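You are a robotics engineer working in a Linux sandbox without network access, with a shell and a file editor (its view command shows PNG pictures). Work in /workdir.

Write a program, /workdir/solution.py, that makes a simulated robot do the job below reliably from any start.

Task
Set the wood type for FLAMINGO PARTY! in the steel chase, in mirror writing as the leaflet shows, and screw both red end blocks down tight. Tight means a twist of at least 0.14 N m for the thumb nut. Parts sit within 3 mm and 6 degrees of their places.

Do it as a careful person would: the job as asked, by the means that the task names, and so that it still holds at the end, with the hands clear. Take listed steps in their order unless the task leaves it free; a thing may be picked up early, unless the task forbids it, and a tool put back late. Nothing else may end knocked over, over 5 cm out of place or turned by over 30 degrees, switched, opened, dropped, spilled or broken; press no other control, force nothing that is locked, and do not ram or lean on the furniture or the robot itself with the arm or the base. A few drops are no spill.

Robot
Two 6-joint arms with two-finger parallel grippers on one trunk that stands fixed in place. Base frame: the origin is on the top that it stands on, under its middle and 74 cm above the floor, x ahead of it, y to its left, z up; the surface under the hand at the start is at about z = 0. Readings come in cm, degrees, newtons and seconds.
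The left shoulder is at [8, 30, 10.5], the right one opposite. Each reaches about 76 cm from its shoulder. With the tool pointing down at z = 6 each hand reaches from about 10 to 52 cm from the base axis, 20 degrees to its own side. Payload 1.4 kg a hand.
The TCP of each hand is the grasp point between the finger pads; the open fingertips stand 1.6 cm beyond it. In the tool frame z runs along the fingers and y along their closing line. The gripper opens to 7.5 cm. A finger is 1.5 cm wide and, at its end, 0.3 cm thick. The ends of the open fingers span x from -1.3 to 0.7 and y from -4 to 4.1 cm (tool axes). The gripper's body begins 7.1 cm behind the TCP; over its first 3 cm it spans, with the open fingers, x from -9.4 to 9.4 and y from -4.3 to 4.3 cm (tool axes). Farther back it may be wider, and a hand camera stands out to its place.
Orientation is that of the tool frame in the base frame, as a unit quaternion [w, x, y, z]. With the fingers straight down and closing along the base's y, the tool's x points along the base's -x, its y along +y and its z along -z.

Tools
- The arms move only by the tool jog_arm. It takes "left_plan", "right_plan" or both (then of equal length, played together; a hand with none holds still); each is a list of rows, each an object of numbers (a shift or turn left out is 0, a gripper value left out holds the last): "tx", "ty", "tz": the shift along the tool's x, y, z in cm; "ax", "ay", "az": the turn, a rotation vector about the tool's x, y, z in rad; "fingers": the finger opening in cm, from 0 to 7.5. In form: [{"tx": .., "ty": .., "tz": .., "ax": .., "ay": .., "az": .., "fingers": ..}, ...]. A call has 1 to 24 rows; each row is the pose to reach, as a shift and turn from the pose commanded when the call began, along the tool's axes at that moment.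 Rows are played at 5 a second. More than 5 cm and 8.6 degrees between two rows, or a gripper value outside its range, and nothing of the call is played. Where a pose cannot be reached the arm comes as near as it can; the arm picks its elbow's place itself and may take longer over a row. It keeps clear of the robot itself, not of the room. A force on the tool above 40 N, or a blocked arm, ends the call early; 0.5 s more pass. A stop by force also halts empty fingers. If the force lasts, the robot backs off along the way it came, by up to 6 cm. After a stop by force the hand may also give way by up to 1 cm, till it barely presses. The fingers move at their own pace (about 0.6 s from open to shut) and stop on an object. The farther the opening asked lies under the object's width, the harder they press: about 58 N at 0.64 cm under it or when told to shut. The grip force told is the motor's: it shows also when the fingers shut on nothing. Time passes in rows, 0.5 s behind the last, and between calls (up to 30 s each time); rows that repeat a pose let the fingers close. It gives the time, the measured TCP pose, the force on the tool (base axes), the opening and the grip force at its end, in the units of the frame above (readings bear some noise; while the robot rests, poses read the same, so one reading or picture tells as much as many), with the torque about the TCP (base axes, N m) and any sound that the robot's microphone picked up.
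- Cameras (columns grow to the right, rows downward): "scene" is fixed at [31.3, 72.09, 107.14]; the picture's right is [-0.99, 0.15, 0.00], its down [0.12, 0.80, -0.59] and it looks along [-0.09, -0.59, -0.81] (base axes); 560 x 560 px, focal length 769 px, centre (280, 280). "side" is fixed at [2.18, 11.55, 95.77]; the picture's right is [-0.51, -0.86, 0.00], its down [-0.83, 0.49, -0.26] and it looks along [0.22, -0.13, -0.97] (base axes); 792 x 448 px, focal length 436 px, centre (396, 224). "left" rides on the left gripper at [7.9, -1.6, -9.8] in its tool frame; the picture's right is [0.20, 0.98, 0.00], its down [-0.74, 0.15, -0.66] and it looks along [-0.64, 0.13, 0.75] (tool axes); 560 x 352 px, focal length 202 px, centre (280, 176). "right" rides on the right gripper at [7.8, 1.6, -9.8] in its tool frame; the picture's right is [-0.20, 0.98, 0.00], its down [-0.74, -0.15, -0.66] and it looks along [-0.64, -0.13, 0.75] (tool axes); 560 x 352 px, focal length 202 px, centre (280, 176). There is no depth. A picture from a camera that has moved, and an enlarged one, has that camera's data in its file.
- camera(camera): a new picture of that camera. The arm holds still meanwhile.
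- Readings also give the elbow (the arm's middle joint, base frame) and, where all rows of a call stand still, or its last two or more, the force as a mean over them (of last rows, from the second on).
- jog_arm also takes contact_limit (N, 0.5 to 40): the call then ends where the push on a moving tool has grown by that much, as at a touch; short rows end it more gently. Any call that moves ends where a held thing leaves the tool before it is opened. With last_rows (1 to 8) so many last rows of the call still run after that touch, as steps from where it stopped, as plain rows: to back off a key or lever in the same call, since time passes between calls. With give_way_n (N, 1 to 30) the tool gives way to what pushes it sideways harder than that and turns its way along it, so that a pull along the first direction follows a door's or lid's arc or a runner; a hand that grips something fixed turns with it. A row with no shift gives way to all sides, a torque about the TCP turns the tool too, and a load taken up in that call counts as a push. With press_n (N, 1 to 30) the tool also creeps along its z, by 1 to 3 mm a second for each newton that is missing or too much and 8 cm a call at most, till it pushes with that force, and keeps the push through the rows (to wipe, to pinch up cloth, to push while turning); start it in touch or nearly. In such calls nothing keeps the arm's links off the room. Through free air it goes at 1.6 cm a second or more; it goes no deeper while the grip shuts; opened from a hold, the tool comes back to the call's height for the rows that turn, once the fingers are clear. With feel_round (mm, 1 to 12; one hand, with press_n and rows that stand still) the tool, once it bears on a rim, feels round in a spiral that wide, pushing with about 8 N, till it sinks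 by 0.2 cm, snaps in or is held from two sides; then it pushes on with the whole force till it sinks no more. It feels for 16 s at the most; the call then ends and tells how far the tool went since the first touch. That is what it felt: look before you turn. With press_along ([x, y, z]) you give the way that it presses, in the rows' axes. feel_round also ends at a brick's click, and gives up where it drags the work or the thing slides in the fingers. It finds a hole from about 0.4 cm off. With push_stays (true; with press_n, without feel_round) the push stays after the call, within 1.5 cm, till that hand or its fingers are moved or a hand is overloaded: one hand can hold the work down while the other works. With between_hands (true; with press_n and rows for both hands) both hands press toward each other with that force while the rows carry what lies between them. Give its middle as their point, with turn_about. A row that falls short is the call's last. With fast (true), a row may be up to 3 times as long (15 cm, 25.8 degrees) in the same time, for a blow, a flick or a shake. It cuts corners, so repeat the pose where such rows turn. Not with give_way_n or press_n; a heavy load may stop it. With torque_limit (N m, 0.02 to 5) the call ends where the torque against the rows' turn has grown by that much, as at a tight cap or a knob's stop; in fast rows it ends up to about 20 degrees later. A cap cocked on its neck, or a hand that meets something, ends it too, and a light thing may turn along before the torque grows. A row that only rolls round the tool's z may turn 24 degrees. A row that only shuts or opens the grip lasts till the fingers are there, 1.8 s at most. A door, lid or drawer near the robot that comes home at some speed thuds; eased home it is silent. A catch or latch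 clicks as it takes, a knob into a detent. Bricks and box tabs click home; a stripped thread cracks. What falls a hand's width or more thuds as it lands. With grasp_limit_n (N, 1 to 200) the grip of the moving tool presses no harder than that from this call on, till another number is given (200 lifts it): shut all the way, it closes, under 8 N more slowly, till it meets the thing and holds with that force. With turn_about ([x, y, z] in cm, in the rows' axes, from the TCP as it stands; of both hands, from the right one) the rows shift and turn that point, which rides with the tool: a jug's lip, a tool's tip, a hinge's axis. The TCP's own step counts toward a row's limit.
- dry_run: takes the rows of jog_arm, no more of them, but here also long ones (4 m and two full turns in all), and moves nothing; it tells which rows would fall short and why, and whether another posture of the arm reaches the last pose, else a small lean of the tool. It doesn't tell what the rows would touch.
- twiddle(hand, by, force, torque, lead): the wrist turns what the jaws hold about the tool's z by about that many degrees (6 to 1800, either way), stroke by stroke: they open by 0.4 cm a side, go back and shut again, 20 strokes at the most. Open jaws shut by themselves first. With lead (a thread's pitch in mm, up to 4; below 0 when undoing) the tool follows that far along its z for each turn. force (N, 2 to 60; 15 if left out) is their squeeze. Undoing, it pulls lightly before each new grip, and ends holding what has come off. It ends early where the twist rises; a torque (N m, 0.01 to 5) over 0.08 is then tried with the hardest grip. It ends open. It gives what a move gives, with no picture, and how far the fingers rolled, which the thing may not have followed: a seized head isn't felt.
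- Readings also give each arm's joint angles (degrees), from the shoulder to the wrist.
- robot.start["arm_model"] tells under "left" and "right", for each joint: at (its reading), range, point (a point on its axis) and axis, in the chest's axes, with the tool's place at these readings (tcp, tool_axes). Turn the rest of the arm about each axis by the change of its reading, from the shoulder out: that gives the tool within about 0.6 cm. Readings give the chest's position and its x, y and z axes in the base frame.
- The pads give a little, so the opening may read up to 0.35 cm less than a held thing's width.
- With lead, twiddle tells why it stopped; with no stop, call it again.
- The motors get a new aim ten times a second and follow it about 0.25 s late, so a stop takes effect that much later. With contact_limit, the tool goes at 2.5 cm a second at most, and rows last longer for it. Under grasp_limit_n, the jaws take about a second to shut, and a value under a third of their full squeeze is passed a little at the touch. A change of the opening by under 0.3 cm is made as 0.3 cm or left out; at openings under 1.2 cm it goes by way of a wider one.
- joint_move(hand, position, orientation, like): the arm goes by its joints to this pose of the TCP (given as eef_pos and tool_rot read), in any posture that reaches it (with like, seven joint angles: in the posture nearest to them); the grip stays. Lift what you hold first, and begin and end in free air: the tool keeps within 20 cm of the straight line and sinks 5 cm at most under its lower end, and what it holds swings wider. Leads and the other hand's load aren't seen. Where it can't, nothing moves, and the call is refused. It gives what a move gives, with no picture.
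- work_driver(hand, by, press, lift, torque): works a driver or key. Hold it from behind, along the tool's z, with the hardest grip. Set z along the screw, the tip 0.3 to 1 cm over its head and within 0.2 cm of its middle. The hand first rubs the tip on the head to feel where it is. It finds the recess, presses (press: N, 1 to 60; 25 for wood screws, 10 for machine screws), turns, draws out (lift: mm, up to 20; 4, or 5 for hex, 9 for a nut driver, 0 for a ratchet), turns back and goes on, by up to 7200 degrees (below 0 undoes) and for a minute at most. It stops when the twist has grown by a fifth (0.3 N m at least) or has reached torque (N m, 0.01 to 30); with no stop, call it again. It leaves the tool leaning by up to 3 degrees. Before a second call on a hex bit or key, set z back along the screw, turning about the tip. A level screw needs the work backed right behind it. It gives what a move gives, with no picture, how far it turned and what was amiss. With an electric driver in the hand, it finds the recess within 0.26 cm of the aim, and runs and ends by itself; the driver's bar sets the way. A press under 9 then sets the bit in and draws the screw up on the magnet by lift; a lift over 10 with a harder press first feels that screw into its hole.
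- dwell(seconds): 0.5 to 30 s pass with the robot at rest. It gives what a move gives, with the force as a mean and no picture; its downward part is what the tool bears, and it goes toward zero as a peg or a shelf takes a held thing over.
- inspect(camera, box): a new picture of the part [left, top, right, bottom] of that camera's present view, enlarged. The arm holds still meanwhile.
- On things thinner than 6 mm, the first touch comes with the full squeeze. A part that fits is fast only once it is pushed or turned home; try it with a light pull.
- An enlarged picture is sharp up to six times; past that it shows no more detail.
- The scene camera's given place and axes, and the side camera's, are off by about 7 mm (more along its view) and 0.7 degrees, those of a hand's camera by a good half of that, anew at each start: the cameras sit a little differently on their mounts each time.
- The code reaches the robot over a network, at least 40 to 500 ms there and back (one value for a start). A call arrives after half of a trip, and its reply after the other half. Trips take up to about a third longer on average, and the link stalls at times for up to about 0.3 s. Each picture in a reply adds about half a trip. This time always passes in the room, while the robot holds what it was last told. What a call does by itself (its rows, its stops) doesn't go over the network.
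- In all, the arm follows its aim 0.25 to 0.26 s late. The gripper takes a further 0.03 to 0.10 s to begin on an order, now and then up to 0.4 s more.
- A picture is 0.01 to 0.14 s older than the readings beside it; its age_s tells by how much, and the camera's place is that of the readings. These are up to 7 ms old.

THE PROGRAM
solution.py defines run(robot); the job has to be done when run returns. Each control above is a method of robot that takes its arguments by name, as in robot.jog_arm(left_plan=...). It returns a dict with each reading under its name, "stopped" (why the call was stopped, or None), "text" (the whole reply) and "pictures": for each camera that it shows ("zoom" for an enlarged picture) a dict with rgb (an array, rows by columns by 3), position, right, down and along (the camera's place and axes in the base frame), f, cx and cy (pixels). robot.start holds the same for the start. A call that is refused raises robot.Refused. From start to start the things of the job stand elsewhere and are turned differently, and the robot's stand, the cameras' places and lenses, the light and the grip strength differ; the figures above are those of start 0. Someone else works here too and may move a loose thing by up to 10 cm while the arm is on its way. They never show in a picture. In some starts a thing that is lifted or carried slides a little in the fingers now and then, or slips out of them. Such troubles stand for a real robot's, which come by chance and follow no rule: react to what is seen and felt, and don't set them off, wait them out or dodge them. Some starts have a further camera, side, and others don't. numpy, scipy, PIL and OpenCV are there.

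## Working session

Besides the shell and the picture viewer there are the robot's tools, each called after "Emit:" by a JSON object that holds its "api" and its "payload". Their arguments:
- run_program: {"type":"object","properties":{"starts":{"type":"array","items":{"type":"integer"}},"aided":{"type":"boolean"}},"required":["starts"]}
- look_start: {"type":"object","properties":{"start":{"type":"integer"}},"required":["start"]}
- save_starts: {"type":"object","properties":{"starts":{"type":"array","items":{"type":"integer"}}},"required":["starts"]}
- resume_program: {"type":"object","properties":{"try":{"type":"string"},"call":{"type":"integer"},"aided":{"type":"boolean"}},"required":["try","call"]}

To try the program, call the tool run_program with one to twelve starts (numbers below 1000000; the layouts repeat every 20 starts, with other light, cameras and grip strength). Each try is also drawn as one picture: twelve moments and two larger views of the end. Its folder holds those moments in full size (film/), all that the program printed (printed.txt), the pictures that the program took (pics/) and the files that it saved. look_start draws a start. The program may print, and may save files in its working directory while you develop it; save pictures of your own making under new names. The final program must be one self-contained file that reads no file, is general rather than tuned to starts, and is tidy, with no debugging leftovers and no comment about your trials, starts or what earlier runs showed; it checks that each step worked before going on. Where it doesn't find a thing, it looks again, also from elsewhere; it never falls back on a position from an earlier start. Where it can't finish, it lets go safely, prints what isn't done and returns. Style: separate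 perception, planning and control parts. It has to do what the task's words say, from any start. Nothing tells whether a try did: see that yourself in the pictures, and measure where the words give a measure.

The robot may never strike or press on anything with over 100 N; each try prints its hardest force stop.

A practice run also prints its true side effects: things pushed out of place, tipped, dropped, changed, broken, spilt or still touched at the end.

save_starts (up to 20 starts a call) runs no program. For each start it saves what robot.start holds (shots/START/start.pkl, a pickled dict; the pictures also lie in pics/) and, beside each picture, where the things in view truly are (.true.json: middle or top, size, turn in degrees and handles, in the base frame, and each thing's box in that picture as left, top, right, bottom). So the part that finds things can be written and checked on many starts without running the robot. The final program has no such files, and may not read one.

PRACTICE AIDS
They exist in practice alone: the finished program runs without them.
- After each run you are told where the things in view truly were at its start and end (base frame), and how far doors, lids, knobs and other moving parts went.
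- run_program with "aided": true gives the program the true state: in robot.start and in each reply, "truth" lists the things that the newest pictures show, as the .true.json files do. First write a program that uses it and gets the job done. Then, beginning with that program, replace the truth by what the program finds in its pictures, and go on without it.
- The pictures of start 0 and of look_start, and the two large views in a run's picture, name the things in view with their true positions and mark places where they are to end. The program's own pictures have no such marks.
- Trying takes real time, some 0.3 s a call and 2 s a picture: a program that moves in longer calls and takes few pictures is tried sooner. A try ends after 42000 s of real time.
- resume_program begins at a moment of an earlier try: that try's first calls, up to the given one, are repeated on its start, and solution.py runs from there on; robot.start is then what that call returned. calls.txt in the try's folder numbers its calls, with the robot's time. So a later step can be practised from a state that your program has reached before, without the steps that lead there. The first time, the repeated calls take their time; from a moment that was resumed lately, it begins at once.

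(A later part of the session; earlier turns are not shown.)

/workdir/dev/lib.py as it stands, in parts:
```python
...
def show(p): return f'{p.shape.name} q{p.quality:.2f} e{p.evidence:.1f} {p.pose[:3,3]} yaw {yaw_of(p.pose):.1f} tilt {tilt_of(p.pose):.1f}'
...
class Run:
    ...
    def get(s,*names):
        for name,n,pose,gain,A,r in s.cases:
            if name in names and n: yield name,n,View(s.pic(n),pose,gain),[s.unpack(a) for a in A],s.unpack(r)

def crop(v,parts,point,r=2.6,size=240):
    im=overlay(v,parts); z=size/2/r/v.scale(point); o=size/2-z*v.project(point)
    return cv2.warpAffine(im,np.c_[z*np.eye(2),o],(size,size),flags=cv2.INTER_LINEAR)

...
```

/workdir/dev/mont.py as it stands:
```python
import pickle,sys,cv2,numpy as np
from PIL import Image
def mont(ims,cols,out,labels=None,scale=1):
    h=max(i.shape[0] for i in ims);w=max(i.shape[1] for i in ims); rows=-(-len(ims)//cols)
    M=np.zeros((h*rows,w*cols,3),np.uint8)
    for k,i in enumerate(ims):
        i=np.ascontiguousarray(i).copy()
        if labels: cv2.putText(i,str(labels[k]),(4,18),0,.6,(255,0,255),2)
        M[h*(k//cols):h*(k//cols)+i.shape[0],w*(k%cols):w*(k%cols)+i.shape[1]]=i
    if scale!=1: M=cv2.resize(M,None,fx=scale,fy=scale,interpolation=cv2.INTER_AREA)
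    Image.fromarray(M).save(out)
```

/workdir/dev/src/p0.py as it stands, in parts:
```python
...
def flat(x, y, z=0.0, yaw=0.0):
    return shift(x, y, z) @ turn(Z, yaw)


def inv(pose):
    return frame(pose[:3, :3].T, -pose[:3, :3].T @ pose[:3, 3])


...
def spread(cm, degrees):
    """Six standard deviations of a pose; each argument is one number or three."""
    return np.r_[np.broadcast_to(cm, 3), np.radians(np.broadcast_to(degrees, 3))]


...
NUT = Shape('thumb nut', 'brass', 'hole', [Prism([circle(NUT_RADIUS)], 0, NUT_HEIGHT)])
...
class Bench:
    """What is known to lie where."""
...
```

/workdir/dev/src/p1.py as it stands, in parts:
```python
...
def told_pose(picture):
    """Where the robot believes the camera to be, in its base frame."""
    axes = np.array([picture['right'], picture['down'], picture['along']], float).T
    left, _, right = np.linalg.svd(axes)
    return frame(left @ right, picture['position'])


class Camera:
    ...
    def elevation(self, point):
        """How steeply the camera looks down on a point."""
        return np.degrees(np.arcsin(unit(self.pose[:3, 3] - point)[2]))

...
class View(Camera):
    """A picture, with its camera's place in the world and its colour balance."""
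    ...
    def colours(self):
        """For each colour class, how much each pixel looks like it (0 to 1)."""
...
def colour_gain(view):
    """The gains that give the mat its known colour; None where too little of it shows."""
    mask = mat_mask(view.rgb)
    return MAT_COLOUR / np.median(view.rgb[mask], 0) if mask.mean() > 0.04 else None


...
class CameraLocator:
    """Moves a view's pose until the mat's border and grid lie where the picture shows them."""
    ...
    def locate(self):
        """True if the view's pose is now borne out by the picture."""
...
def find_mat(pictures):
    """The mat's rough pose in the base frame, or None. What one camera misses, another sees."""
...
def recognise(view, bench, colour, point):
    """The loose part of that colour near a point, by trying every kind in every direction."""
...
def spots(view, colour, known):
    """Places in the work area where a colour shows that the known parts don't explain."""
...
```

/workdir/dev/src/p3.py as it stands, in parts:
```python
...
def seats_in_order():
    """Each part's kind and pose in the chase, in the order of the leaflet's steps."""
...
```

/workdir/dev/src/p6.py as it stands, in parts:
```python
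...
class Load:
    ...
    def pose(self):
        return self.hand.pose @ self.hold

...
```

View /tmp/v.png

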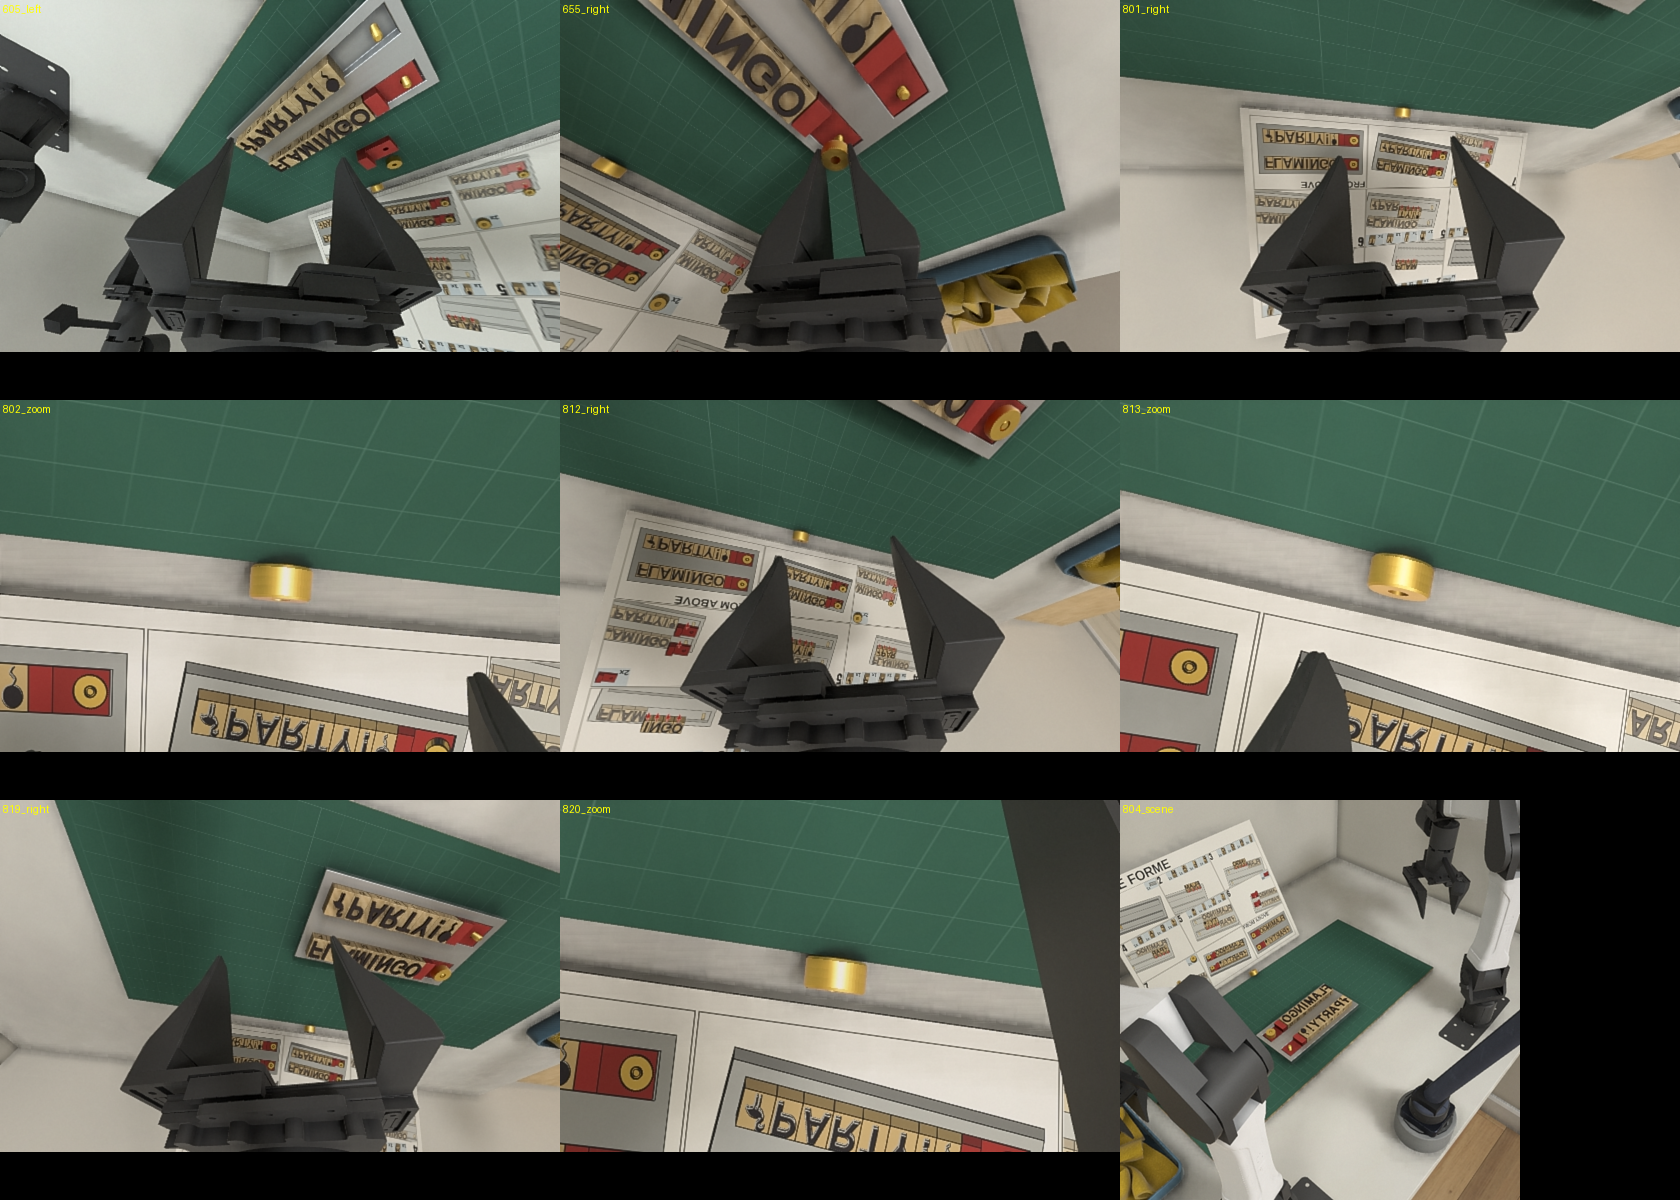

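```bash
cd /workdir/dev; sed -n 1,148p src/p0.py | cut -c1-150 | grep -v "^ *'[-0-9 ,|]*'" ; cat lib.py; sed -n '/^class Eyes/,$p' src/p4.py
```

```text
"""Sets FLAMINGO PARTY! in mirror writing in the steel chase and locks both rows up.

Lengths are in cm, angles in degrees unless a name says otherwise, and a pose is a 4x4 matrix.
The world frame is that of the cutting mat (origin in the middle of its top, axes as the robot's),
because the mat's grid tells each camera exactly where it is.

Parts of this file: geometry, the things of the job, perception, arm models, planning, control
and the job itself.
"""
import re
from contextlib import suppress
from copy import copy
from dataclasses import dataclass, field, replace
from functools import cached_property
from itertools import islice, product

import cv2
import numpy as np
from scipy.spatial.transform import Rotation

# ======================================================================================
# Geometry
# ======================================================================================

X, Y, Z = np.eye(3)


def frame(rotation=None, position=(0, 0, 0)):
    pose = np.eye(4)
    if rotation is not None:
        pose[:3, :3] = rotation
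    pose[:3, 3] = position
    return pose


def shift(x=0.0, y=0.0, z=0.0):
    return frame(position=(x, y, z))


def exp6(step):
    """The pose for a shift (cm) followed in the list by a rotation vector (rad)."""
    return frame(Rotation.from_rotvec(step[3:]).as_matrix(), step[:3])


def log6(pose):
    return np.r_[pose[:3, 3], Rotation.from_matrix(pose[:3, :3]).as_rotvec()]


def turn(axis, degrees, about=(0, 0, 0)):
    rotation = Rotation.from_rotvec(np.radians(degrees) * np.asarray(axis, float)).as_matrix()
    return frame(rotation, about - rotation @ about)


def flat(x, y, z=0.0, yaw=0.0):
    return shift(x, y, z) @ turn(Z, yaw)


def inv(pose):
    return frame(pose[:3, :3].T, -pose[:3, :3].T @ pose[:3, 3])


def apply(pose, points):
    return np.asarray(points, float) @ pose[:3, :3].T + pose[:3, 3]


def skew(v):
    return np.array([[0, -v[2], v[1]], [v[2], 0, -v[0]], [-v[1], v[0], 0]])


def adjoint(pose):
    rotation = pose[:3, :3]
    return np.block([[rotation, skew(pose[:3, 3]) @ rotation], [np.zeros((3, 3)), rotation]])


def yaw_of(pose):
    return np.degrees(np.arctan2(pose[1, 0] - pose[0, 1], pose[0, 0] + pose[1, 1]))


def tilt_of(pose):
    return np.degrees(np.arccos(np.clip(pose[2, 2], -1, 1)))


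def angle_between(a, b):
    return np.degrees(np.linalg.norm(log6(inv(a) @ b)[3:]))


def distance(a, b):
    return np.linalg.norm(a[:3, 3] - b[:3, 3])


def is_near(a, b, cm, degrees):
    return distance(a, b) < cm and angle_between(a, b) < degrees


def wrap(degrees):
    return (degrees + 180) % 360 - 180


def unit(v):
    return v / np.maximum(np.linalg.norm(v, axis=-1, keepdims=True), 1e-9)


def ramp(value, zero, one):
    return np.clip((value - zero) / (one - zero), 0, 1)


def nearest_face(pose):
    """The quarter turn that lays a box on the face that is lowest in this pose."""
    quarters = [turn(X, 90 * k) for k in range(4)] + [turn(Y, 90), turn(Y, -90)]
    return max(quarters, key=lambda quarter: pose[2, :3] @ quarter[2, :3])


def spread(cm, degrees):
    """Six standard deviations of a pose; each argument is one number or three."""
    return np.r_[np.broadcast_to(cm, 3), np.radians(np.broadcast_to(degrees, 3))]


# ======================================================================================
# The things of the job
# ======================================================================================

MAT_HALF = np.array([15.0, 33.0])
MAT_THICKNESS = 0.6
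GRID_PITCH = 2
WORK_AREA = np.array([[-27.0, -52.0], [16.8, 37.0]])   # mat and table, short of leaflet and tray

CHASE_HALF = np.array([5.0, 10.37])
CHASE_TOP = 1.27
CHASE_FLOOR = 0.42
ROW_X = (2.7, -2.7)
ROW_START = -9.41
STUD_Y, STUD_TOP = 8.31, 2.28

TYPE_LENGTH, TYPE_BODY, TYPE_HEIGHT = 2.6, 2.0, 2.29
END_PLATE, END_HEIGHT, END_FRONT, END_STEP, END_BACK = 0.9, 1.9, -3.4, -2.1, 1.1
NUT_RADIUS, NUT_HEIGHT = 0.95, 1.0
NUT_START = 1.83        # how low a nut sinks on its stud before the thread takes it

# The rows as the leaflet shows them from above, the far one first, each from its closed end on.
ROWS = (('F', 'L', 'A', 'M', 'I', 'N', 'G', 'O'),
        ('flamingo', 'P', 'A', 'R', 'T', 'Y', '!', 'balloon'))

# Width of each block, and the outlines of its raised face in 0.1 mm (x: up the letter, y: left).
TYPE_FACES = {
    'F': (1.58, '104,-62 104,62 72,62 72,-30 5,-30 5,59 -27,59 -27,-30 -104,-30 -104,-62'),
    'L': (1.60, '104,-63 104,-30 -71,-30 -71,62 -104,62 -104,-63'),
    'A': (2.00, '104,20 -104,81 -104,50 -51,34 -51,-34 -104,-50 -104,-81 104,-20'
import glob,os,pickle,time,json,sys
_d=os.path.dirname(os.path.abspath(__file__))
for _f in sorted(glob.glob(_d+'/src/p*.py')): exec(compile(open(_f).read(),_f,'exec'))
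from mont import mont
np.set_printoptions(precision=2,suppress=True,linewidth=200)
def overlay(v,parts,chase=None):
    im=np.clip(v.rgb,0,255).astype(np.uint8).copy()
    for p in parts:
        d=v.draw(p.shape,p.pose); e=(cv2.dilate(d,np.ones((2,2)))!=cv2.erode(d,np.ones((2,2)))); im[e]=(0,255,255)
    if chase is not None:
        for u in v.project(apply(chase,CHASE_POINTS)).clip(-9e3,9e3): cv2.circle(im,(int(u[0]+.5),int(u[1]+.5)),1,(255,0,255),-1)
    return im
def show(p): return f'{p.shape.name} q{p.quality:.2f} e{p.evidence:.1f} {p.pose[:3,3]} yaw {yaw_of(p.pose):.1f} tilt {tilt_of(p.pose):.1f}'
SH={s.name:s for v in SHAPES_BY_COLOUR.values() for s in v}
def stream(path):
    out=[]
    with open(path,'rb') as f:
        while True:
            try: out.append(pickle.load(f))
            except EOFError: return out
def rundir(r): return r if '/' in r else f'/workdir/runs/{r}'
class Run:
    def __init__(s,r):
        L=sum(map(stream,sorted(glob.glob(rundir(r)+'/calls*.pkl'))),[]); s.start=L[0]; s.calls=[None]+[c for c in L[1:] if not isinstance(c[2],str)]; s.name=r
        try: s.cases=stream(rundir(r)+'/cases.pkl')
        except FileNotFoundError: s.cases=[]
    def pic(s,n):
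        p=dict(list(s.calls[n][2]['pictures'].values())[0]); p['rgb']=cv2.imdecode(p['rgb'],1); return p
    def unpack(s,x):
        if isinstance(x,tuple) and x and isinstance(x[0],str):
            if x[0]=='shape': return SH[x[1]]
            if x[0]=='part': return Part(SH[x[1]],x[2],x[3],0,*x[4:])
            if x[0]=='bench': return Bench(x[1],[s.unpack(p) for p in x[2]],[(SH[n],p) for n,p in x[3]])
        return x
    def get(s,*names):
        for name,n,pose,gain,A,r in s.cases:
            if name in names and n: yield name,n,View(s.pic(n),pose,gain),[s.unpack(a) for a in A],s.unpack(r)

def crop(v,parts,point,r=2.6,size=240):
    im=overlay(v,parts); z=size/2/r/v.scale(point); o=size/2-z*v.project(point)
    return cv2.warpAffine(im,np.c_[z*np.eye(2),o],(size,size),flags=cv2.INTER_LINEAR)

class _Dummy:
    class Refused(Exception): pass
def offline(run,n):
    """Job as it was at a checkpoint, without a robot."""
    r=_Dummy(); folder=rundir(run)+'/'
    with open(folder+'calls.pkl','rb') as f: r.start=pickle.load(f)
    d=[d for k,d in stream(folder+'ckpt.pkl') if k<=n][-1]
    j=Job(r); b=j.bench
    for s,(h,m) in d['hands'].items(): j.arms.hands[s].__dict__.update(h); j.arms.hands[s].model.__dict__.update(m)
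    j.__dict__.update(d['job']); j.arms.__dict__.update(d['arms']); b.chase=d['chase']
    b.loose=[Part(SH[n],**p) for n,p in d['loose']]; b.seated=[(SH[n],p) for n,p in d['seated']]
    l=d['load']; j.load=l and Load(j.arms.hands[l[0]],SH[l[1]],l[2])
    return j,d['args'][-1]
def pf(v):
    P=v if v[2,2]>0 else v@FINGERS_DOWN
    return '[%.2f %.2f %.2f y%.1f t%.1f]'%(*v[:3,3],yaw_of(P),tilt_of(P))
class Eyes:
    """Takes pictures and works out where they were taken from."""

    def __init__(self, robot, hands, base):
        self.robot, self.hands, self.base = robot, hands, base
        self.gains = {}
        self.camera = self.wide = None
        self.closeups = []

    def look(self, camera):
        """A new wide view. A hand's view also teaches that hand where it truly is."""
        picture = self.robot.camera(camera=camera)['pictures'][camera]
        return self.take_in(camera, picture)

    def take_in(self, camera, picture):
        told = told_pose(picture)
        if camera in self.hands:
            hand = self.hands[camera]
            hand.joints = hand.kinematics.inverse([told @ inv(hand.model.rough_mount)], hand.joints)[0][0]
            pose, covariance = hand.model.expect(hand.joints)
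        else:
            pose, covariance = self.base @ told, np.diag(spread(1.5, 1.0) ** 2)
        view = View(picture, pose)
        gain = colour_gain(view)
        view.gain = self.gains[camera] = self.gains.get(camera, 1.0) if gain is None else gain
        locator = CameraLocator(view, covariance)
        view.located = locator.locate()
        if view.located and camera in self.hands:
            view.located = hand.model.saw_camera_at(hand.joints, view.pose, locator.information)
            view.pose = hand.model.camera(hand.joints)[0]
        self.camera, self.wide, self.closeups = camera, view, []
        return view

    def closeup(self, point, radius, pixels_per_cm):
        """An enlarged view of a point in the last wide view; one taken before may do."""
        for view in self.closeups:
            if view.shows(point, radius) and view.scale(point) > 0.7 * pixels_per_cm:
                return view
        wide = self.wide
        zoom = np.clip(min(pixels_per_cm, wide.size[1] / 2.2 / radius) / wide.scale(point), 1, 6)
        extent = np.ceil(wide.size / zoom)
        corner = np.round(wide.project(point) - extent / 2).clip(0, wide.size - extent)
        box = [int(value) for value in (*corner, *(corner + extent))]
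        picture = self.robot.inspect(camera=self.camera, box=box)['pictures']['zoom']
        self.closeups.append(View(picture, wide.pose, wide.gain))
        return self.closeups[-1]

    def check_fingertips(self, hand, sightings):
        """Finds the hand's camera on its mount, by where the last wide view has the fingertips.

        sightings holds, for each finger still wanted, the directions in which its tip was seen
        before. As something dark behind a tip can mislead, only two that agree count.
        """
        x, beyond_pad, z = FINGERTIP_CORNER
        for sign, earlier in list(sightings.items()):
            corner = np.array([x, sign * (hand.width / 2 + beyond_pad), z])
            view = self.closeup(apply(hand.pose, corner), 2.2, 70)
            pixel = find_fingertip(view, view.project(apply(hand.pose, corner)))
            if pixel is None:
                continue
            direction = (pixel - view.centre) / view.focal
            twin = next((old for old in earlier if np.linalg.norm(old - direction) < 0.008), None)
            if twin is not None and hand.model.saw_fingertip(corner, (twin + direction) / 2):
                del sightings[sign]
            earlier.append(direction)
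```

```bash
cd /workdir/dev; cat src/p3.py
```

```text
# ======================================================================================
# Planning: grasps, stopovers and viewpoints
# ======================================================================================

CARRY_HEIGHT = 3.5      # underside of a carried part: above set type and studs
ENTRY_TILT = 8          # a block enters its row with one edge first
NUT_OPENING = 2.8
ENTRY_GAP = 0.55        # and this far from its neighbour
HOLD_SLACK = 0.25       # how much worse than planned a hold may turn out
LEANS = (-40, 45)       # how far the fingers can be swung towards the hand's camera, and away from it
GRIP_Y = {END_BLOCK: (END_FRONT + END_STEP) / 2}    # other parts are taken by their middle
FINGERS_DOWN = frame(np.diag([-1.0, 1.0, -1.0]))
HAND_POINTS = np.array([(x, y, z) for outline, ys in (
    (((-9.4, -7.1), (-5, -7.1), (-0.5, -7.1)), np.linspace(-5, 5, 7)),                  # rail
    (((7.0, -10.4), (8.5, -8.9), (9.3, -9.7), (10.1, -10.5)), np.linspace(-3, 3, 5)),   # camera
    (((-13, -14), (-13, -20), (-8, -27)), (-3.5, 3.5)))                                 # wrist
    for x, z in outline for y in ys])


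def seats_in_order():
    """Each part's kind and pose in the chase, in the order of the leaflet's steps."""
    steps = []
    for x, row in zip(ROW_X, ROWS):
        y = ROW_START
        for name in row:
            steps.append((TYPE[name], shift(x, y + TYPE[name].width / 2, CHASE_FLOOR)))
            y += TYPE[name].width
    steps += [(END_BLOCK, shift(x, STUD_Y, CHASE_FLOOR)) for x in ROW_X]
    return steps + [(NUT, shift(x, STUD_Y, CHASE_FLOOR + END_PLATE)) for x in ROW_X]


def finger_points(opening):
    """Points on both fingers. A finger widens upwards on the side away from the camera."""
    return np.array([(x, sign * (opening / 2 + thickness), FINGER_REACH - up)
                     for up in np.r_[np.arange(0, 2.9, 0.2), np.arange(3.4, 8.7, 0.65)]
                     for x in np.linspace(-0.6 - up, 0.65, min(3 + round(2 * up), 8))
                     for thickness in (0, 0.3 + 0.3 * up) for sign in (-1, 1)])


SHUT_ON_TYPE = finger_points(TYPE_LENGTH)


def reaching(point, heading, lean=0.0):
    """The tool's pose with its fingertips at a point, swung away from its camera by lean."""
    return flat(*point, heading) @ FINGERS_DOWN @ turn(Y, -lean) @ shift(z=-FINGER_REACH)


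def overhang(shape, hold):
    """How far the fingers stand out past a held block's leading face, where a neighbour would be."""
    fingers = apply(inv(hold), SHUT_ON_TYPE)
    return shape.low[1] - fingers[fingers[:, 2] < TYPE_BODY + 0.1, 1].min(initial=9)


def holds(part):
    """Ways to hold a part: its pose in the tool, and a cost."""
    return ((upright_holds(part.shape) if part.is_upright else [])
            + (fallen_holds(part) if tilt_of(part.pose) > 10 else []))


def low_tips(lean):
    """How close to the mat the fingertips can go."""
    return 0.35 + 0.009 * abs(lean)


def upright_holds(shape):
    if shape is NUT:
        return [(inv(reaching((0, 0, low_tips(lean)), heading, lean)), abs(lean) / 10)
                for heading in range(-180, 180, 20) for lean in (LEANS[0], -30, 0, 15, 30, 42)]
    found = []
    for lean, heading in product((LEANS[0], -33, -25, -12, 0, 10, 20, 30, 40), (-90, 90, 0, 180)):
        if shape is END_BLOCK and heading % 180 == 0:       # lengthwise, only its low plate offers a grip
            found.append((inv(reaching((0, shape.middle[1], low_tips(lean)), heading, lean)), 3 + abs(lean) / 15))
            continue
        tips = np.array([0, GRIP_Y.get(shape, 0), (1.05 if shape is END_BLOCK else 1.2) + 0.005 * abs(lean)])
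        if lean < -30:      # close to an arm's foot, only a skewed hold may be left; the pads square it
            found += [(inv(reaching(tips, heading + skewed, lean) @ shift(x=-0.3)), 4) for skewed in (-14, 14)]
        if heading % 180 == 0:
            found.append((inv(reaching(tips, heading, lean)), 2 + abs(lean) / 15))
            continue
        excess = overhang(shape, inv(reaching(tips, heading, lean))) + 0.15
        back = excess if 0 < excess < shape.width / 2 + 0.1 else 0
        found.append((inv(reaching(tips + Y * back, heading, lean)), abs(lean - (20 if heading < 0 else 5)) / 15))
    return found


def fallen_holds(part):
    """Holds across each axis that lies about level; the more one can right the part, the cheaper."""
    shape, found = part.shape, []
    core = np.array([0, GRIP_Y.get(shape, 0), min(shape.prisms[0].top / 2 + 0.1, shape.middle[2])])
    for axis, sign in product(np.eye(3), (1, -1)):
        closing = sign * part.pose[:3, :3] @ axis
        if abs(closing[2]) > 0.6:
            continue
        down = way_down(closing)
        grip = frame(np.c_[np.cross(closing, down), closing, down],
                     apply(part.pose, np.where(axis, shape.middle, core)))
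        for lean, depth in product((LEANS[0], -25, -12, 0, 15, 30, LEANS[1]), (0.3, 0.05, -0.2, -0.5)):
            hold = inv(grip @ shift(z=depth) @ turn(Y, -lean) @ shift(z=-FINGER_REACH)) @ part.pose
            left_over = max(tilt_of(levelled(top_first(hold, shape))) - 15, 0)
            found.append((hold, 2 + left_over / 4 + abs(lean) / 40 - 3 * depth))
    return found


def way_down(closing):
    """The steepest way for fingers that close along this line to come down around a part."""
    return unit(closing * closing[2] - Z)


def top_first(hold, shape):
    """A nut is the same both ways up, so its face that is nearer to the hand counts as its top."""
    return hold @ turn(X, 180, shape.middle) if shape is NUT and hold[2, 2] > 0 else hold


def span_of(shape, hold):
    """How wide a held part is between the pads."""
    return np.ptp(apply(hold, shape.corners)[:, 1])


def levelled(hold):
    """The attitude in which to set a held part down: upright if the hand can lean far enough."""
    options = []
    for up in (*hold[:3, :3].T, *-hold[:3, :3].T):
        if abs(up[1]) < 0.7:
            wanted = np.degrees(np.arctan2(-up[0], -up[2]))
            lean = np.clip(wanted, *LEANS)
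            options.append((abs(wanted - lean) - 22 * up @ hold[:3, 2], lean))
    attitude = frame((reaching((0, 0, 0), 0, min(options)[1]) @ hold)[:3, :3])
    return turn(Z, -yaw_of(attitude)) @ attitude


def squared(hold, shape):
    """A hold as it is once the pads have shut: the part centred and square between them."""
    if shape is NUT and abs(hold[1, 2]) < 0.7:
        aside = np.cross(Y, hold[:3, 2])
        level = frame(np.c_[unit(aside), Y, np.cross(unit(aside), Y)])
    else:
        closing = hold[:3, np.argmax(np.abs(hold[1, :3]))]
        level = exp6(np.r_[0, 0, 0, np.cross(closing * np.sign(closing[1]), Y)]) @ frame(hold[:3, :3])
    grip = apply(inv(hold), Z * 1.2)
    pose = frame(position=Z * 1.2) @ level @ shift(*-grip)
    return shift(y=-apply(pose, shape.middle)[1]) @ pose


def lifted(tool, shape, hold):
    """The tool's pose straight above this one, with a held part high enough to be carried."""
    return shift(z=CARRY_HEIGHT - apply(tool @ hold, shape.corners)[:, 2].min()) @ tool


def room_clearance(points):
    """How far each point is from the leaflet's stand, the tray and the wall."""
    x, y, z = np.moveaxis(points, -1, 0)
    leaflet = np.maximum(0.82 * (WORK_AREA[1, 0] - x) + 0.57 * (z + MAT_THICKNESS), np.abs(y + 3.5) - 23)
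    tray = np.maximum.reduce([WORK_AREA[1, 1] - y, z - 6, np.abs(x) - 15])
    return np.minimum.reduce([leaflet, tray, y + 57.5])


def is_clear(tools):
    """For each tool pose, whether the hand's body and wrist stay off the room and the bench."""
    hand = np.einsum('nij,pj->npi', tools[:, :3, :3], HAND_POINTS) + tools[:, None, :3, 3]
    return (room_clearance(hand).min(1) > 0.5) & (hand[..., 2].min(1) > 0.6)


def part_clearance(points, parts):
    """The least distance from these points to those parts, each taken as a few boxes."""
    least = 9.0
    for part in parts:
        if np.linalg.norm(part.centre[:2] - points[0, :2]) < 16:
            local = apply(inv(part.pose), points)
            for prism in part.shape.prisms:
                beyond = np.maximum(prism.corners.min((0, 1)) - local, local - prism.corners.max((0, 1)))
                least = min(least, (np.linalg.norm(beyond.clip(0), axis=1) + beyond.max(1).clip(None, 0)).min())
    return least


@dataclass
class Grasp:
    side: str
    hold: np.ndarray        # the part's pose in the tool
    hover: np.ndarray       # the tool's poses: at carrying height,
    above: np.ndarray       # with the fingertips just over the part,
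    tool: np.ndarray        # and around it
    opening: float
    cost: float
    direct: bool            # whether the part can go into its seat like this


class Planner:
    """Chooses hands and poses from what is known of the bench. It moves nothing."""

    def __init__(self, bench, models):
        self.bench, self.models = bench, models

    def open_seats(self):
        return [entry for entry in seats_in_order() if not self.bench.has_seated(*entry)]

    def feasible(self, side, tools):
        """For each tool pose, whether that arm gets there clear of its limits and the room."""
        tools = np.asarray(tools)
        poses = tools.reshape(-1, 4, 4)
        return (is_clear(poses) & (self.models[side].joints_for(poses)[1] > 2.5)).reshape(tools.shape[:-2])

    def seats(self, shape, seat):
        """The poses in the world that count as this seat."""
        return [self.bench.chase @ seat @ turn(Z, yaw) for yaw in (range(-180, 180, 20) if shape is NUT else [0])]

    def suits(self, shape, hold, slack=0.0):
        """Whether a part held like this can go into its seat without the fingers in the way."""
        tool = inv(hold)
        if shape is NUT:
            return tilt_of(tool @ FINGERS_DOWN) < 32 + 20 * slack
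        lowest = apply(tool, SHUT_ON_TYPE)[:, 2].min()
        return (abs(tool[0, 1]) > 0.99 and apply(tool, HAND_POINTS)[:, 2].min() > 3.5 - slack
                and overhang(shape, hold) < 0.1 + slack
                and CHASE_TOP - CHASE_FLOOR - 0.05 < lowest < shape.high[2] - 0.45 + slack / 2)

    def goals(self, side, shape, all_holds, seat, slack=0.0):
        """For each hold, the poses of the part at which that hand could seat it."""
        found, seats = [[] for _ in all_holds], self.seats(shape, seat)
        trials = [(i, goal) for i, hold in enumerate(all_holds) if self.suits(shape, hold, slack) for goal in seats]
        ways = []
        for i, goal in trials:
            tool = goal @ inv(all_holds[i])
            tilt = turn(self.bench.chase[:3, 1], -ENTRY_TILT * (shape.body == 'wood'), goal[:3, 3])
            ways.append([lifted(tool, shape, all_holds[i]), shift(z=1.2) @ tilt @ tool, tool])
        for (i, goal), works in zip(trials, self.feasible(side, ways).all(1) if ways else []):
            if works:
                found[i].append(goal)
        return found

    def goal(self, side, shape, hold, seat):
        """The best pose at which that hand can seat a held part, or None."""
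        return min(self.goals(side, shape, [hold], seat, HOLD_SLACK)[0], default=None,
                   key=lambda goal: self.awkwardness(side, goal @ inv(hold)))

    def hand_room(self, tool, opening, part=None):
        """How far the hand stays from everything but that part. Its body needs more room."""
        others = [other for other in self.bench.parts() if other is not part]
        least = 9.0
        for points, margin in ((finger_points(opening), 0), (HAND_POINTS, 0.4)):
            points = apply(tool, points)
            above_floor = (points[:, 2] - self.bench.floor(points)).min() - margin - 0.1
            least = min(least, part_clearance(points, others) - margin, room_clearance(points).min(),
                        9 if above_floor > 0 else above_floor)
        return least

    def way_in(self, side, part, hold):
        """The tool's three poses on the way to a grasp. Near its own foot, an arm comes in aslant."""
        tool = part.pose @ inv(hold)
        down = way_down(tool[:3, 1])
        depth = apply(tool, Z * FINGER_REACH) @ down - (apply(part.pose, part.shape.corners) @ down).min()
        above = shift(*-down * (depth + 0.6)) @ tool
        away = tool[:2, 3] - self.models[side].foot
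        outwards = shift(*unit(away) * np.clip(15 - np.linalg.norm(away), 0, 3))
        hover = outwards @ lifted(above, part.shape, hold)
        hover[2, 3] = max(hover[2, 3], above[2, 3] + 1)
        return hover, above, tool

    def grasps(self, part, seat, busy_side=None):
        """All feasible grasps of a loose part, the best first."""
        shape, found = part.shape, []
        options = holds(part)
        for side in SIDES:
            ways = [self.way_in(side, part, hold) for hold, _ in options]
            chosen = np.flatnonzero(self.feasible(side, [way[::2] for way in ways]).all(1))
            all_goals = self.goals(side, shape, [options[i][0] for i in chosen], seat)
            for i, goals in zip(chosen, all_goals):
                (hold, cost), tool = options[i], ways[i][-1]
                span = span_of(shape, hold)
                room, opening = max((min(self.hand_room(tool, span + 2 * gap, part), gap), span + 2 * gap)
                                    for gap in (0.25, 0.45, 0.7))
                if room < 0.05:
                    continue
                cost += 12 * max(0.45 - room, 0) + 0.5 * (side != busy_side) + self.awkwardness(side, tool)
                cost += min((angle_between(goal, part.pose) / 180 for goal in goals), default=5.5)
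                found.append(Grasp(side, hold, *ways[i], opening, cost, bool(goals)))
        return sorted(found, key=lambda grasp: grasp.cost)

    def awkwardness(self, side, tool):
        """A cost for a long reach, for a hand close to its own arm, and for a camera on the far side."""
        foot = self.models[side].foot
        away = tool[:2, 3] - foot
        reach = np.linalg.norm(away)
        nearest = np.linalg.norm(apply(tool, HAND_POINTS)[:, :2] - foot, axis=1).min()
        return (reach / 40 + max(reach - 44, 0) / 2 + 1.5 * max(9.5 - nearest, 0)
                + 0.4 * (1 + unit(away) @ unit(tool[:2, 0])))

    def stopovers(self, side, shape, hold, seat, start):
        """Poses on the mat where that hand can leave a held part for a better grasp, best first."""
        target = apply(self.bench.chase, seat[:3, 3])
        places = []
        for x in np.arange(-12, 11, 2.0):
            for y in np.arange(-30, 31, 2.0):
                point = np.array([x, y, 1.0])
                room = min(part_clearance(point[None], self.bench.loose), self.bench.beside_chase(point)) - shape.radius
                if room > 0.8:
                    way = np.linalg.norm(point[:2] - start[:2]) + 1.5 * np.linalg.norm(point - target)
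                    places.append((way + 8 * max(2.2 - room, 0), x, y))
        ranked = sorted((cost + abs(yaw) / 10, x, y, yaw) for cost, x, y in places for yaw in range(-180, 180, 30))
        attitude = levelled(hold)
        resting = attitude @ shift(*-shape.middle)
        opening = span_of(shape, hold) + 1.4
        resting = shift(z=max(-apply(resting, shape.corners)[:, 2].min(),
                              0.25 - apply(resting @ inv(hold), finger_points(opening))[:, 2].min())) @ resting
        poses = [flat(x, y, 0, yaw) @ resting for _, x, y, yaw in ranked]
        tools = [pose @ inv(hold) for pose in poses]
        works = self.feasible(side, [(tool, lifted(tool, shape, hold)) for tool in tools]).all(1)
        poses = [pose for pose, ok in zip(poses, works) if ok]

        def is_free(pose):
            return self.hand_room(pose @ inv(hold), opening) > 0.3

        def helps(pose):
            """Whether the best grasp from there seats the part, or at least turns it further upright."""
            return any(grasp.direct or tilt_of(levelled(grasp.hold)) < tilt_of(attitude) - 45
                       for grasp in self.grasps(self.bench.fallen(shape, pose), seat)[:1])

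        yield from filter(helps, filter(is_free, poses[:20] + poses[20::max(1, len(poses) // 40)]))
        yield from filter(is_free, poses)

    def stroke(self, tips, busy_side):
        """The hand that best turns a nut with its fingertips there, and its first and last heading."""
        options = []
        for side, model in self.models.items():
            away = tips[:2] - model.foot
            headings = np.degrees(np.arctan2(away[1], away[0])) + np.arange(-100, 101, 5)
            tools = np.array([reaching(tips, heading) for heading in headings])
            works = self.feasible(side, [(tool, shift(z=1.5) @ tool) for tool in tools]).all(1)
            ends = [(heading, min(self.hand_room(tool, NUT_OPENING), 0.4))
                    for heading, tool in zip(headings[works], tools[works])]
            cost = np.linalg.norm(away) + 15 * (side != busy_side)
            options += [(first - last + 400 * room + 100 * last_room - cost, side, first, last)
                        for first, room in ends for last, last_room in ends if 30 <= first - last <= 170]
        return max(options)[1:] if options else None

    def parking(self, side):
        """A pose beyond the mat's end, out of the other arm's way."""
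        x, y = self.models[side].foot
        sign = 1 if side == 'left' else -1
        aside = sign * np.clip(39 - sign * y, 0, 20)
        return reaching((x + np.sqrt(24 ** 2 - aside ** 2), y + aside, 9.5), np.degrees(np.arcsin(aside / 24)))

    def viewpoints(self, side, point):
        """Tool poses from which that hand's camera sees a point of the bench, the best first."""
        away = point[:2] - self.models[side].foot
        bearing = np.degrees(np.arctan2(away[1], away[0]))
        poses = [flat(*point[:2], 0, bearing + swing)
                 @ reaching(((height + 1.6) * -np.tan(np.radians(lean + 15)) + 3.2, 0, height), 0, lean)
                 for swing in (0, -50, 50, -100, 100) for lean in (0, 15, 30, -15) for height in (10, 7)]
        other, = set(SIDES) - {side}
        other_arm = np.array([self.models[other].foot, self.parking(other)[:2, 3]])
        return [pose for pose, ok in zip(poses, self.feasible(side, poses))
                if ok and np.linalg.norm(other_arm - pose[:2, 3], axis=1).min() > 20]
```

```bash
cd /workdir/dev; ls /workdir/runs/038_start109/pics | head -12 | tr '\n' ' '; cat src/p2.py | sed -n 1,162p | grep -n "def \|class "; cat > t69.py <<'E'
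from lib import *
from PIL import Image
R='/workdir/runs/038_start109/pics/'
def pic(n):
    d=json.load(open(R+n+'.json')); d['rgb']=np.array(Image.open(R+n+'.png').convert('RGB')); return d
mat=find_mat([pic('804_scene'),pic('805_side')]); print(mat)
out=[]
for w,z in (('801_right','802_zoom'),('812_right','813_zoom'),('819_right','820_zoom')):
    p=pic(w); v=View(p,inv(mat)@told_pose(p)); v.gain=colour_gain(v)
    print(CameraLocator(v,np.diag(spread(1.0,4)**2)).locate(), v.pose[:3,3])
    c=View(pic(z),v.pose,v.gain)
    b=Bench(chase=flat(-4,0)); b.seated=seats_in_order()[:-1]
    for pt in spots(v,'brass',[]):
        if pt[0]>12:
            part=recognise(c,b,'brass',pt); print(pt,show(part),part.certain,part.centre,v.elevation(pt))
            out.append(crop(c,[part],pt))
cv2.imwrite('/tmp/v.png',np.hstack(out)[...,::-1])
E
python t69.py
```

```text
000_left.json 000_left.png 000_right.json 000_right.png 000_scene.json 000_scene.png 000_side.json 000_side.png 005_left.json 005_left.png 006_zoom.json 006_zoom.png 10:class Kinematics:
14:    def __init__(self, start, side):
26:    def forward(self, joints):
40:    def tool(self, joints):
43:    def inverse(self, goals, near=None):
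69:class Calibration:
79:    def __init__(self, kinematics, told_camera, base):
89:    def base(self):
93:    def foot(self):
98:    def mount(self):
101:    def loads(self, joints):
107:    def joint_errors(self, joints):
111:    def tool(self, joints):
114:    def joints_for(self, poses, near=None):
122:    def camera(self, joints):
130:    def expect(self, joints):
140:    def correct(self, miss, jacobian, noise, gate):
149:    def saw_camera_at(self, joints, pose, information):
154:    def saw_fingertip(self, corner, direction):
[[ 1.    0.02  0.   36.4 ]
 [-0.02  1.    0.   -4.4 ]
 [ 0.    0.    1.    0.6 ]
 [ 0.    0.    0.    1.  ]]
True [ -4.74 -10.88  16.27]
[14.75 -3.    0.7 ] thumb nut q0.53 e1.1 [14.9  -2.8   0.08] yaw 1.1 tilt 36.6 False [15.19 -2.79  0.48] 36.53360089484683
True [-3.21 -5.77 19.2 ]
[15.   -2.75  0.7 ] thumb nut q0.63 e1.5 [15.48 -2.65 -0.48] yaw 1.1 tilt 36.6 False [15.78 -2.67 -0.08] 45.068050640402724
True [-13.88 -15.46  21.41]
```

View /tmp/v.png

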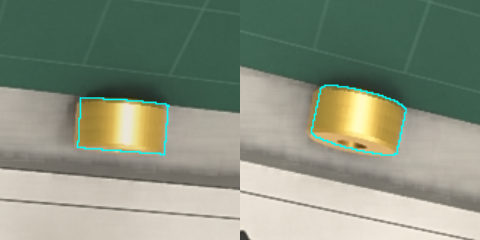

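```bash
cd /workdir/dev; cat >> t69.py <<'E'
rows=[]
for w,z,(u,vv) in (('801_right','802_zoom',(280,182)),('812_right','813_zoom',(281,176)),('819_right','820_zoom',(275,175))):
    v=View(pic(w),np.eye(4)); g=colour_gain(v); c=View(pic(z),np.eye(4),g)
    s=np.s_[vv-40:vv+40,u-50:u+50]
    rows.append(np.hstack([cv2.resize(a,None,fx=4,fy=4,interpolation=0) for a in [np.uint8(c.rgb[s])]+[np.uint8(np.dstack([c.colours[k][s]]*3)*255) for k in('brass','wood','steel')]]))
    r,gg,b=cv2.split(c.smooth+4)
    print(g); print(np.log(gg/b)[vv,u-36:u+40:3]); print(((r+gg+b)/3)[vv,u-36:u+40:3].round())
cv2.imwrite('/tmp/v.png',np.vstack(rows)[...,::-1])
E
python t69.py | tail -12
```

```text
True [-3.21 -5.77 19.2 ]
[15.   -2.75  0.7 ] thumb nut q0.63 e1.5 [15.48 -2.65 -0.48] yaw 1.1 tilt 36.6 False [15.78 -2.67 -0.08] 45.068050640402724
True [-13.88 -15.46  21.41]
[0.87 0.92 0.93]
[0.07 0.08 0.3  0.67 0.77 0.79 0.79 0.78 0.77 0.76 0.73 0.58 0.31 0.08 0.04 0.18 0.43 0.61 0.71 0.74 0.74 0.7  0.43 0.07 0.04 0.04]
[107.  99. 117. 112. 108. 108. 109. 113. 122. 131. 144. 166. 191. 207. 210. 201. 184. 163. 145. 134. 128. 126. 134. 149. 149. 151.]
[0.92 0.98 0.99]
[0.06 0.21 0.64 0.77 0.8  0.79 0.78 0.76 0.75 0.71 0.59 0.41 0.25 0.23 0.36 0.54 0.68 0.73 0.75 0.77 0.78 0.73 0.54 0.1  0.04 0.03]
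[140. 131. 118. 115. 118. 124. 127. 136. 148. 167. 191. 213. 227. 228. 218. 198. 173. 152. 137. 128. 124. 124. 126. 152. 154. 157.]
[0.92 0.98 0.99]
[0.07 0.1  0.36 0.7  0.76 0.8  0.81 0.8  0.8  0.77 0.73 0.57 0.3  0.08 0.05 0.21 0.46 0.6  0.7  0.74 0.75 0.69 0.38 0.06 0.04 0.04]
[118. 108. 125. 117. 117. 116. 117. 120. 125. 134. 151. 178. 205. 221. 222. 211. 193. 175. 157. 142. 133. 132. 138. 160. 162. 164.]
```

View /tmp/v.png

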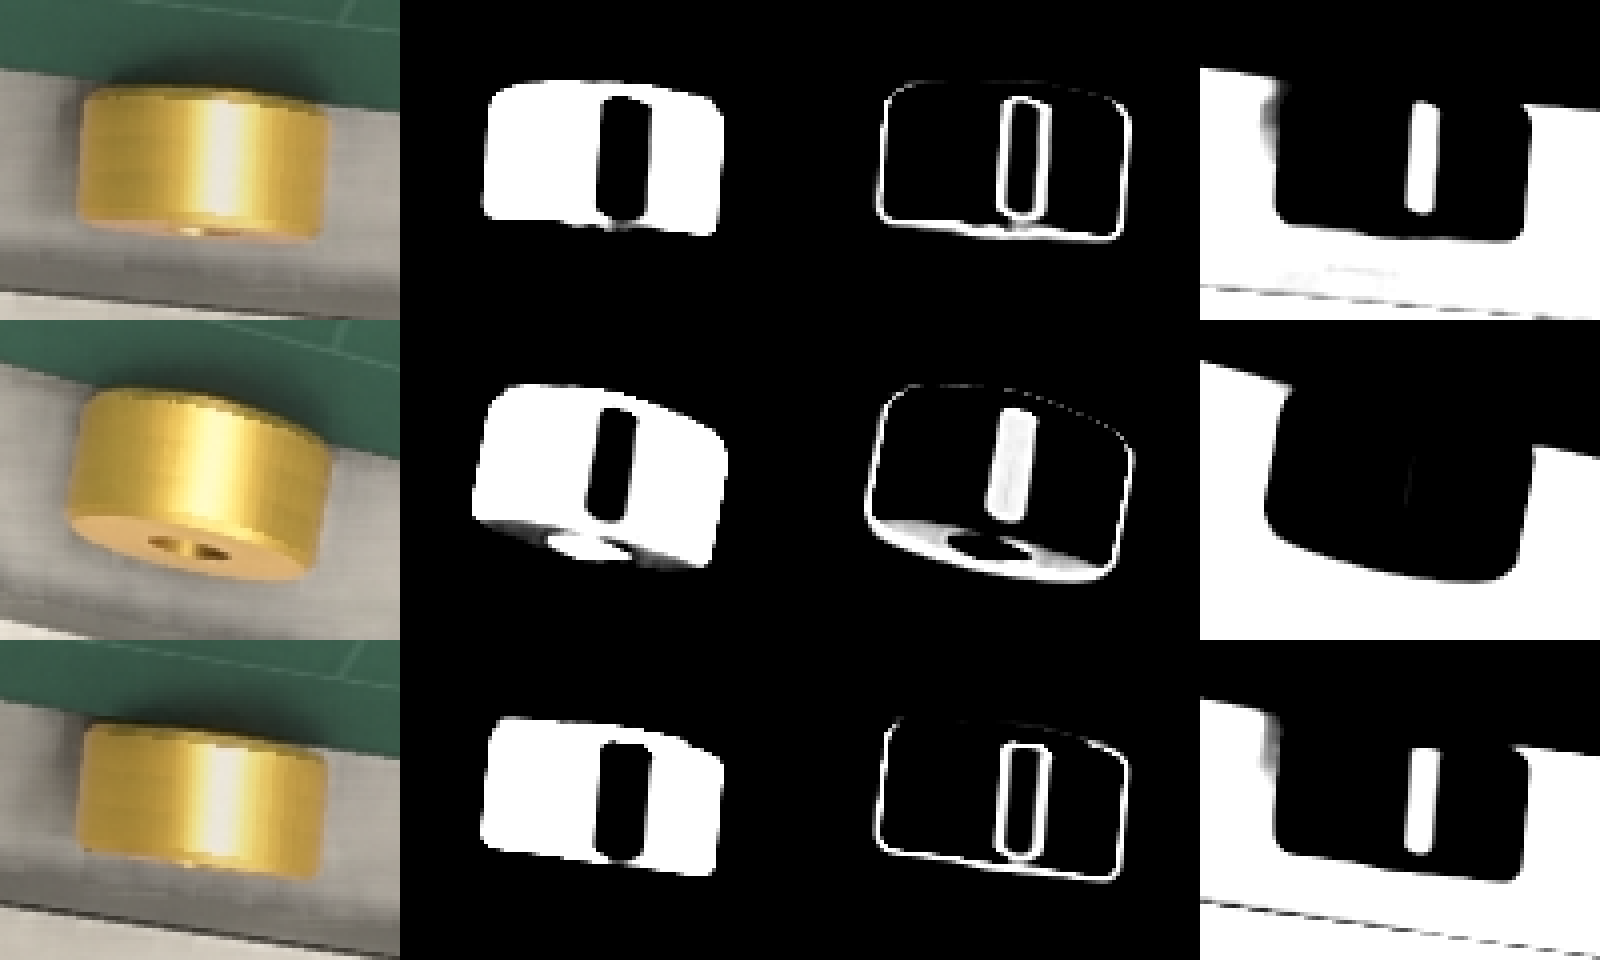

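```bash
cd /workdir/dev; cat > t70.py <<'E'
from lib import *
import multiprocessing as mp
def work(r):
    R=Run(r); out=[]
    for name,n,v,A,res in R.get('identify','fit_held','fit_seated','recognise'):
        if res is None or res.shape is not NUT: continue
        p=globals()[name](v,*A)
        out.append((r,name,n,p.quality,p.pose))
    return out
if __name__=='__main__':
    runs=[os.path.basename(d) for d in sorted(glob.glob('/workdir/runs/030_*')+glob.glob('/workdir/runs/037_*'))]
    with mp.Pool(4) as P: o=sum(P.map(work,runs),[])
    pickle.dump(o,open(sys.argv[1],'wb')); print(len(o))
E
nproc; sed -n '/def rec\|cases/,+12p' harness.py | head -60; time python t70.py /tmp/a.pkl
cat >> t69.py <<'E'
c=View(pic('813_zoom'),np.eye(4),colour_gain(View(pic('812_right'),np.eye(4))))
r,g,b=cv2.split(c.smooth+4)
for u,vv in ((258,188),(264,191),(272,194),(290,197),(298,198),(302,196)): print(np.log(g/b)[vv,u],np.log(r/g)[vv,u],((r+g+b)/3)[vv,u])
E
python t69.py | tail -6
```

```text
2
def _cases():
    f=open('cases.pkl','wb'); G=globals(); of=View.__init__
    def tagged(v,*a):
        of(v,*a); v.n=_R.n
    View.__init__=tagged
    def pack(x):
        if isinstance(x,Shape): return ('shape',x.name)
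        if isinstance(x,Part): return ('part',x.shape.name,x.pose,x.quality,x.certain)
        if isinstance(x,Bench): return ('bench',x.chase,[pack(p) for p in x.loose],[(s.name,p) for s,p in x.seated])
        return x
    def hook(n):
        fn=G[n]
        def w(v,*a,**k):
    G=globals(); _cases()
    for n in ('recognise','reconstruct','identify','fit_held','fit_seated'): _trace(G,n,False)
    _trace(G,'find_chase',False); _trace(G,'fit_chase',False); _trace(G,'find_fingertip',False)
    _trace(Hand,'glide',post=_moved); _trace(Hand,'travel',post=lambda r,h,g,**k:_moved(r,h,(g,1)))
    _trace(Hand,'push',post=lambda r,h,*l:_moved(r,h,*l))
    _trace(Hand,'twist',post=lambda r,h,d,t:LOG('   twist',h,d,r,h.width,h.pose))
    _trace(Hand,'grip',post=lambda r,h,o,*n:LOG('   grip',h,o,'w',h.width,h.pose))
    _trace(Eyes,'take_in',post=lambda r,e,c,p:LOG('  look',c,r,*([e.hands[c].pose] if c in e.hands else [])))
    _trace(Eyes,'check_fingertips',post=lambda r,e,h,s:LOG('fingertips',list(s),h.model.state[20:23],np.degrees(h.model.state[23:])))
    for n in ('choose_grasp','fetch','put_aside','bring_to_seat','slide_in','thread_on','onto_stud','look_at_seat','recover','withdraw')+TRACE: _trace(Job,n)
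    for n in ('look_at','find','proofread'): _trace(Scout,n)
    _trace(Bench,'unbook'); _trace(Bench,'book',post=lambda r,b,s,p:LOG('install',s,p))
    for n in ('fetch','bring_to_seat'): _checkpointed(n)
266
0.39570165 0.15240431 167.21782
0.39499387 0.15483236 165.27287
0.42815688 0.15822572 155.05186
0.38622883 0.15422758 166.94336
0.38810396 0.14907233 167.5393
0.41899925 0.15046039 167.05663
real	0m16.008s
user	0m29.273s
sys	0m1.723s
```

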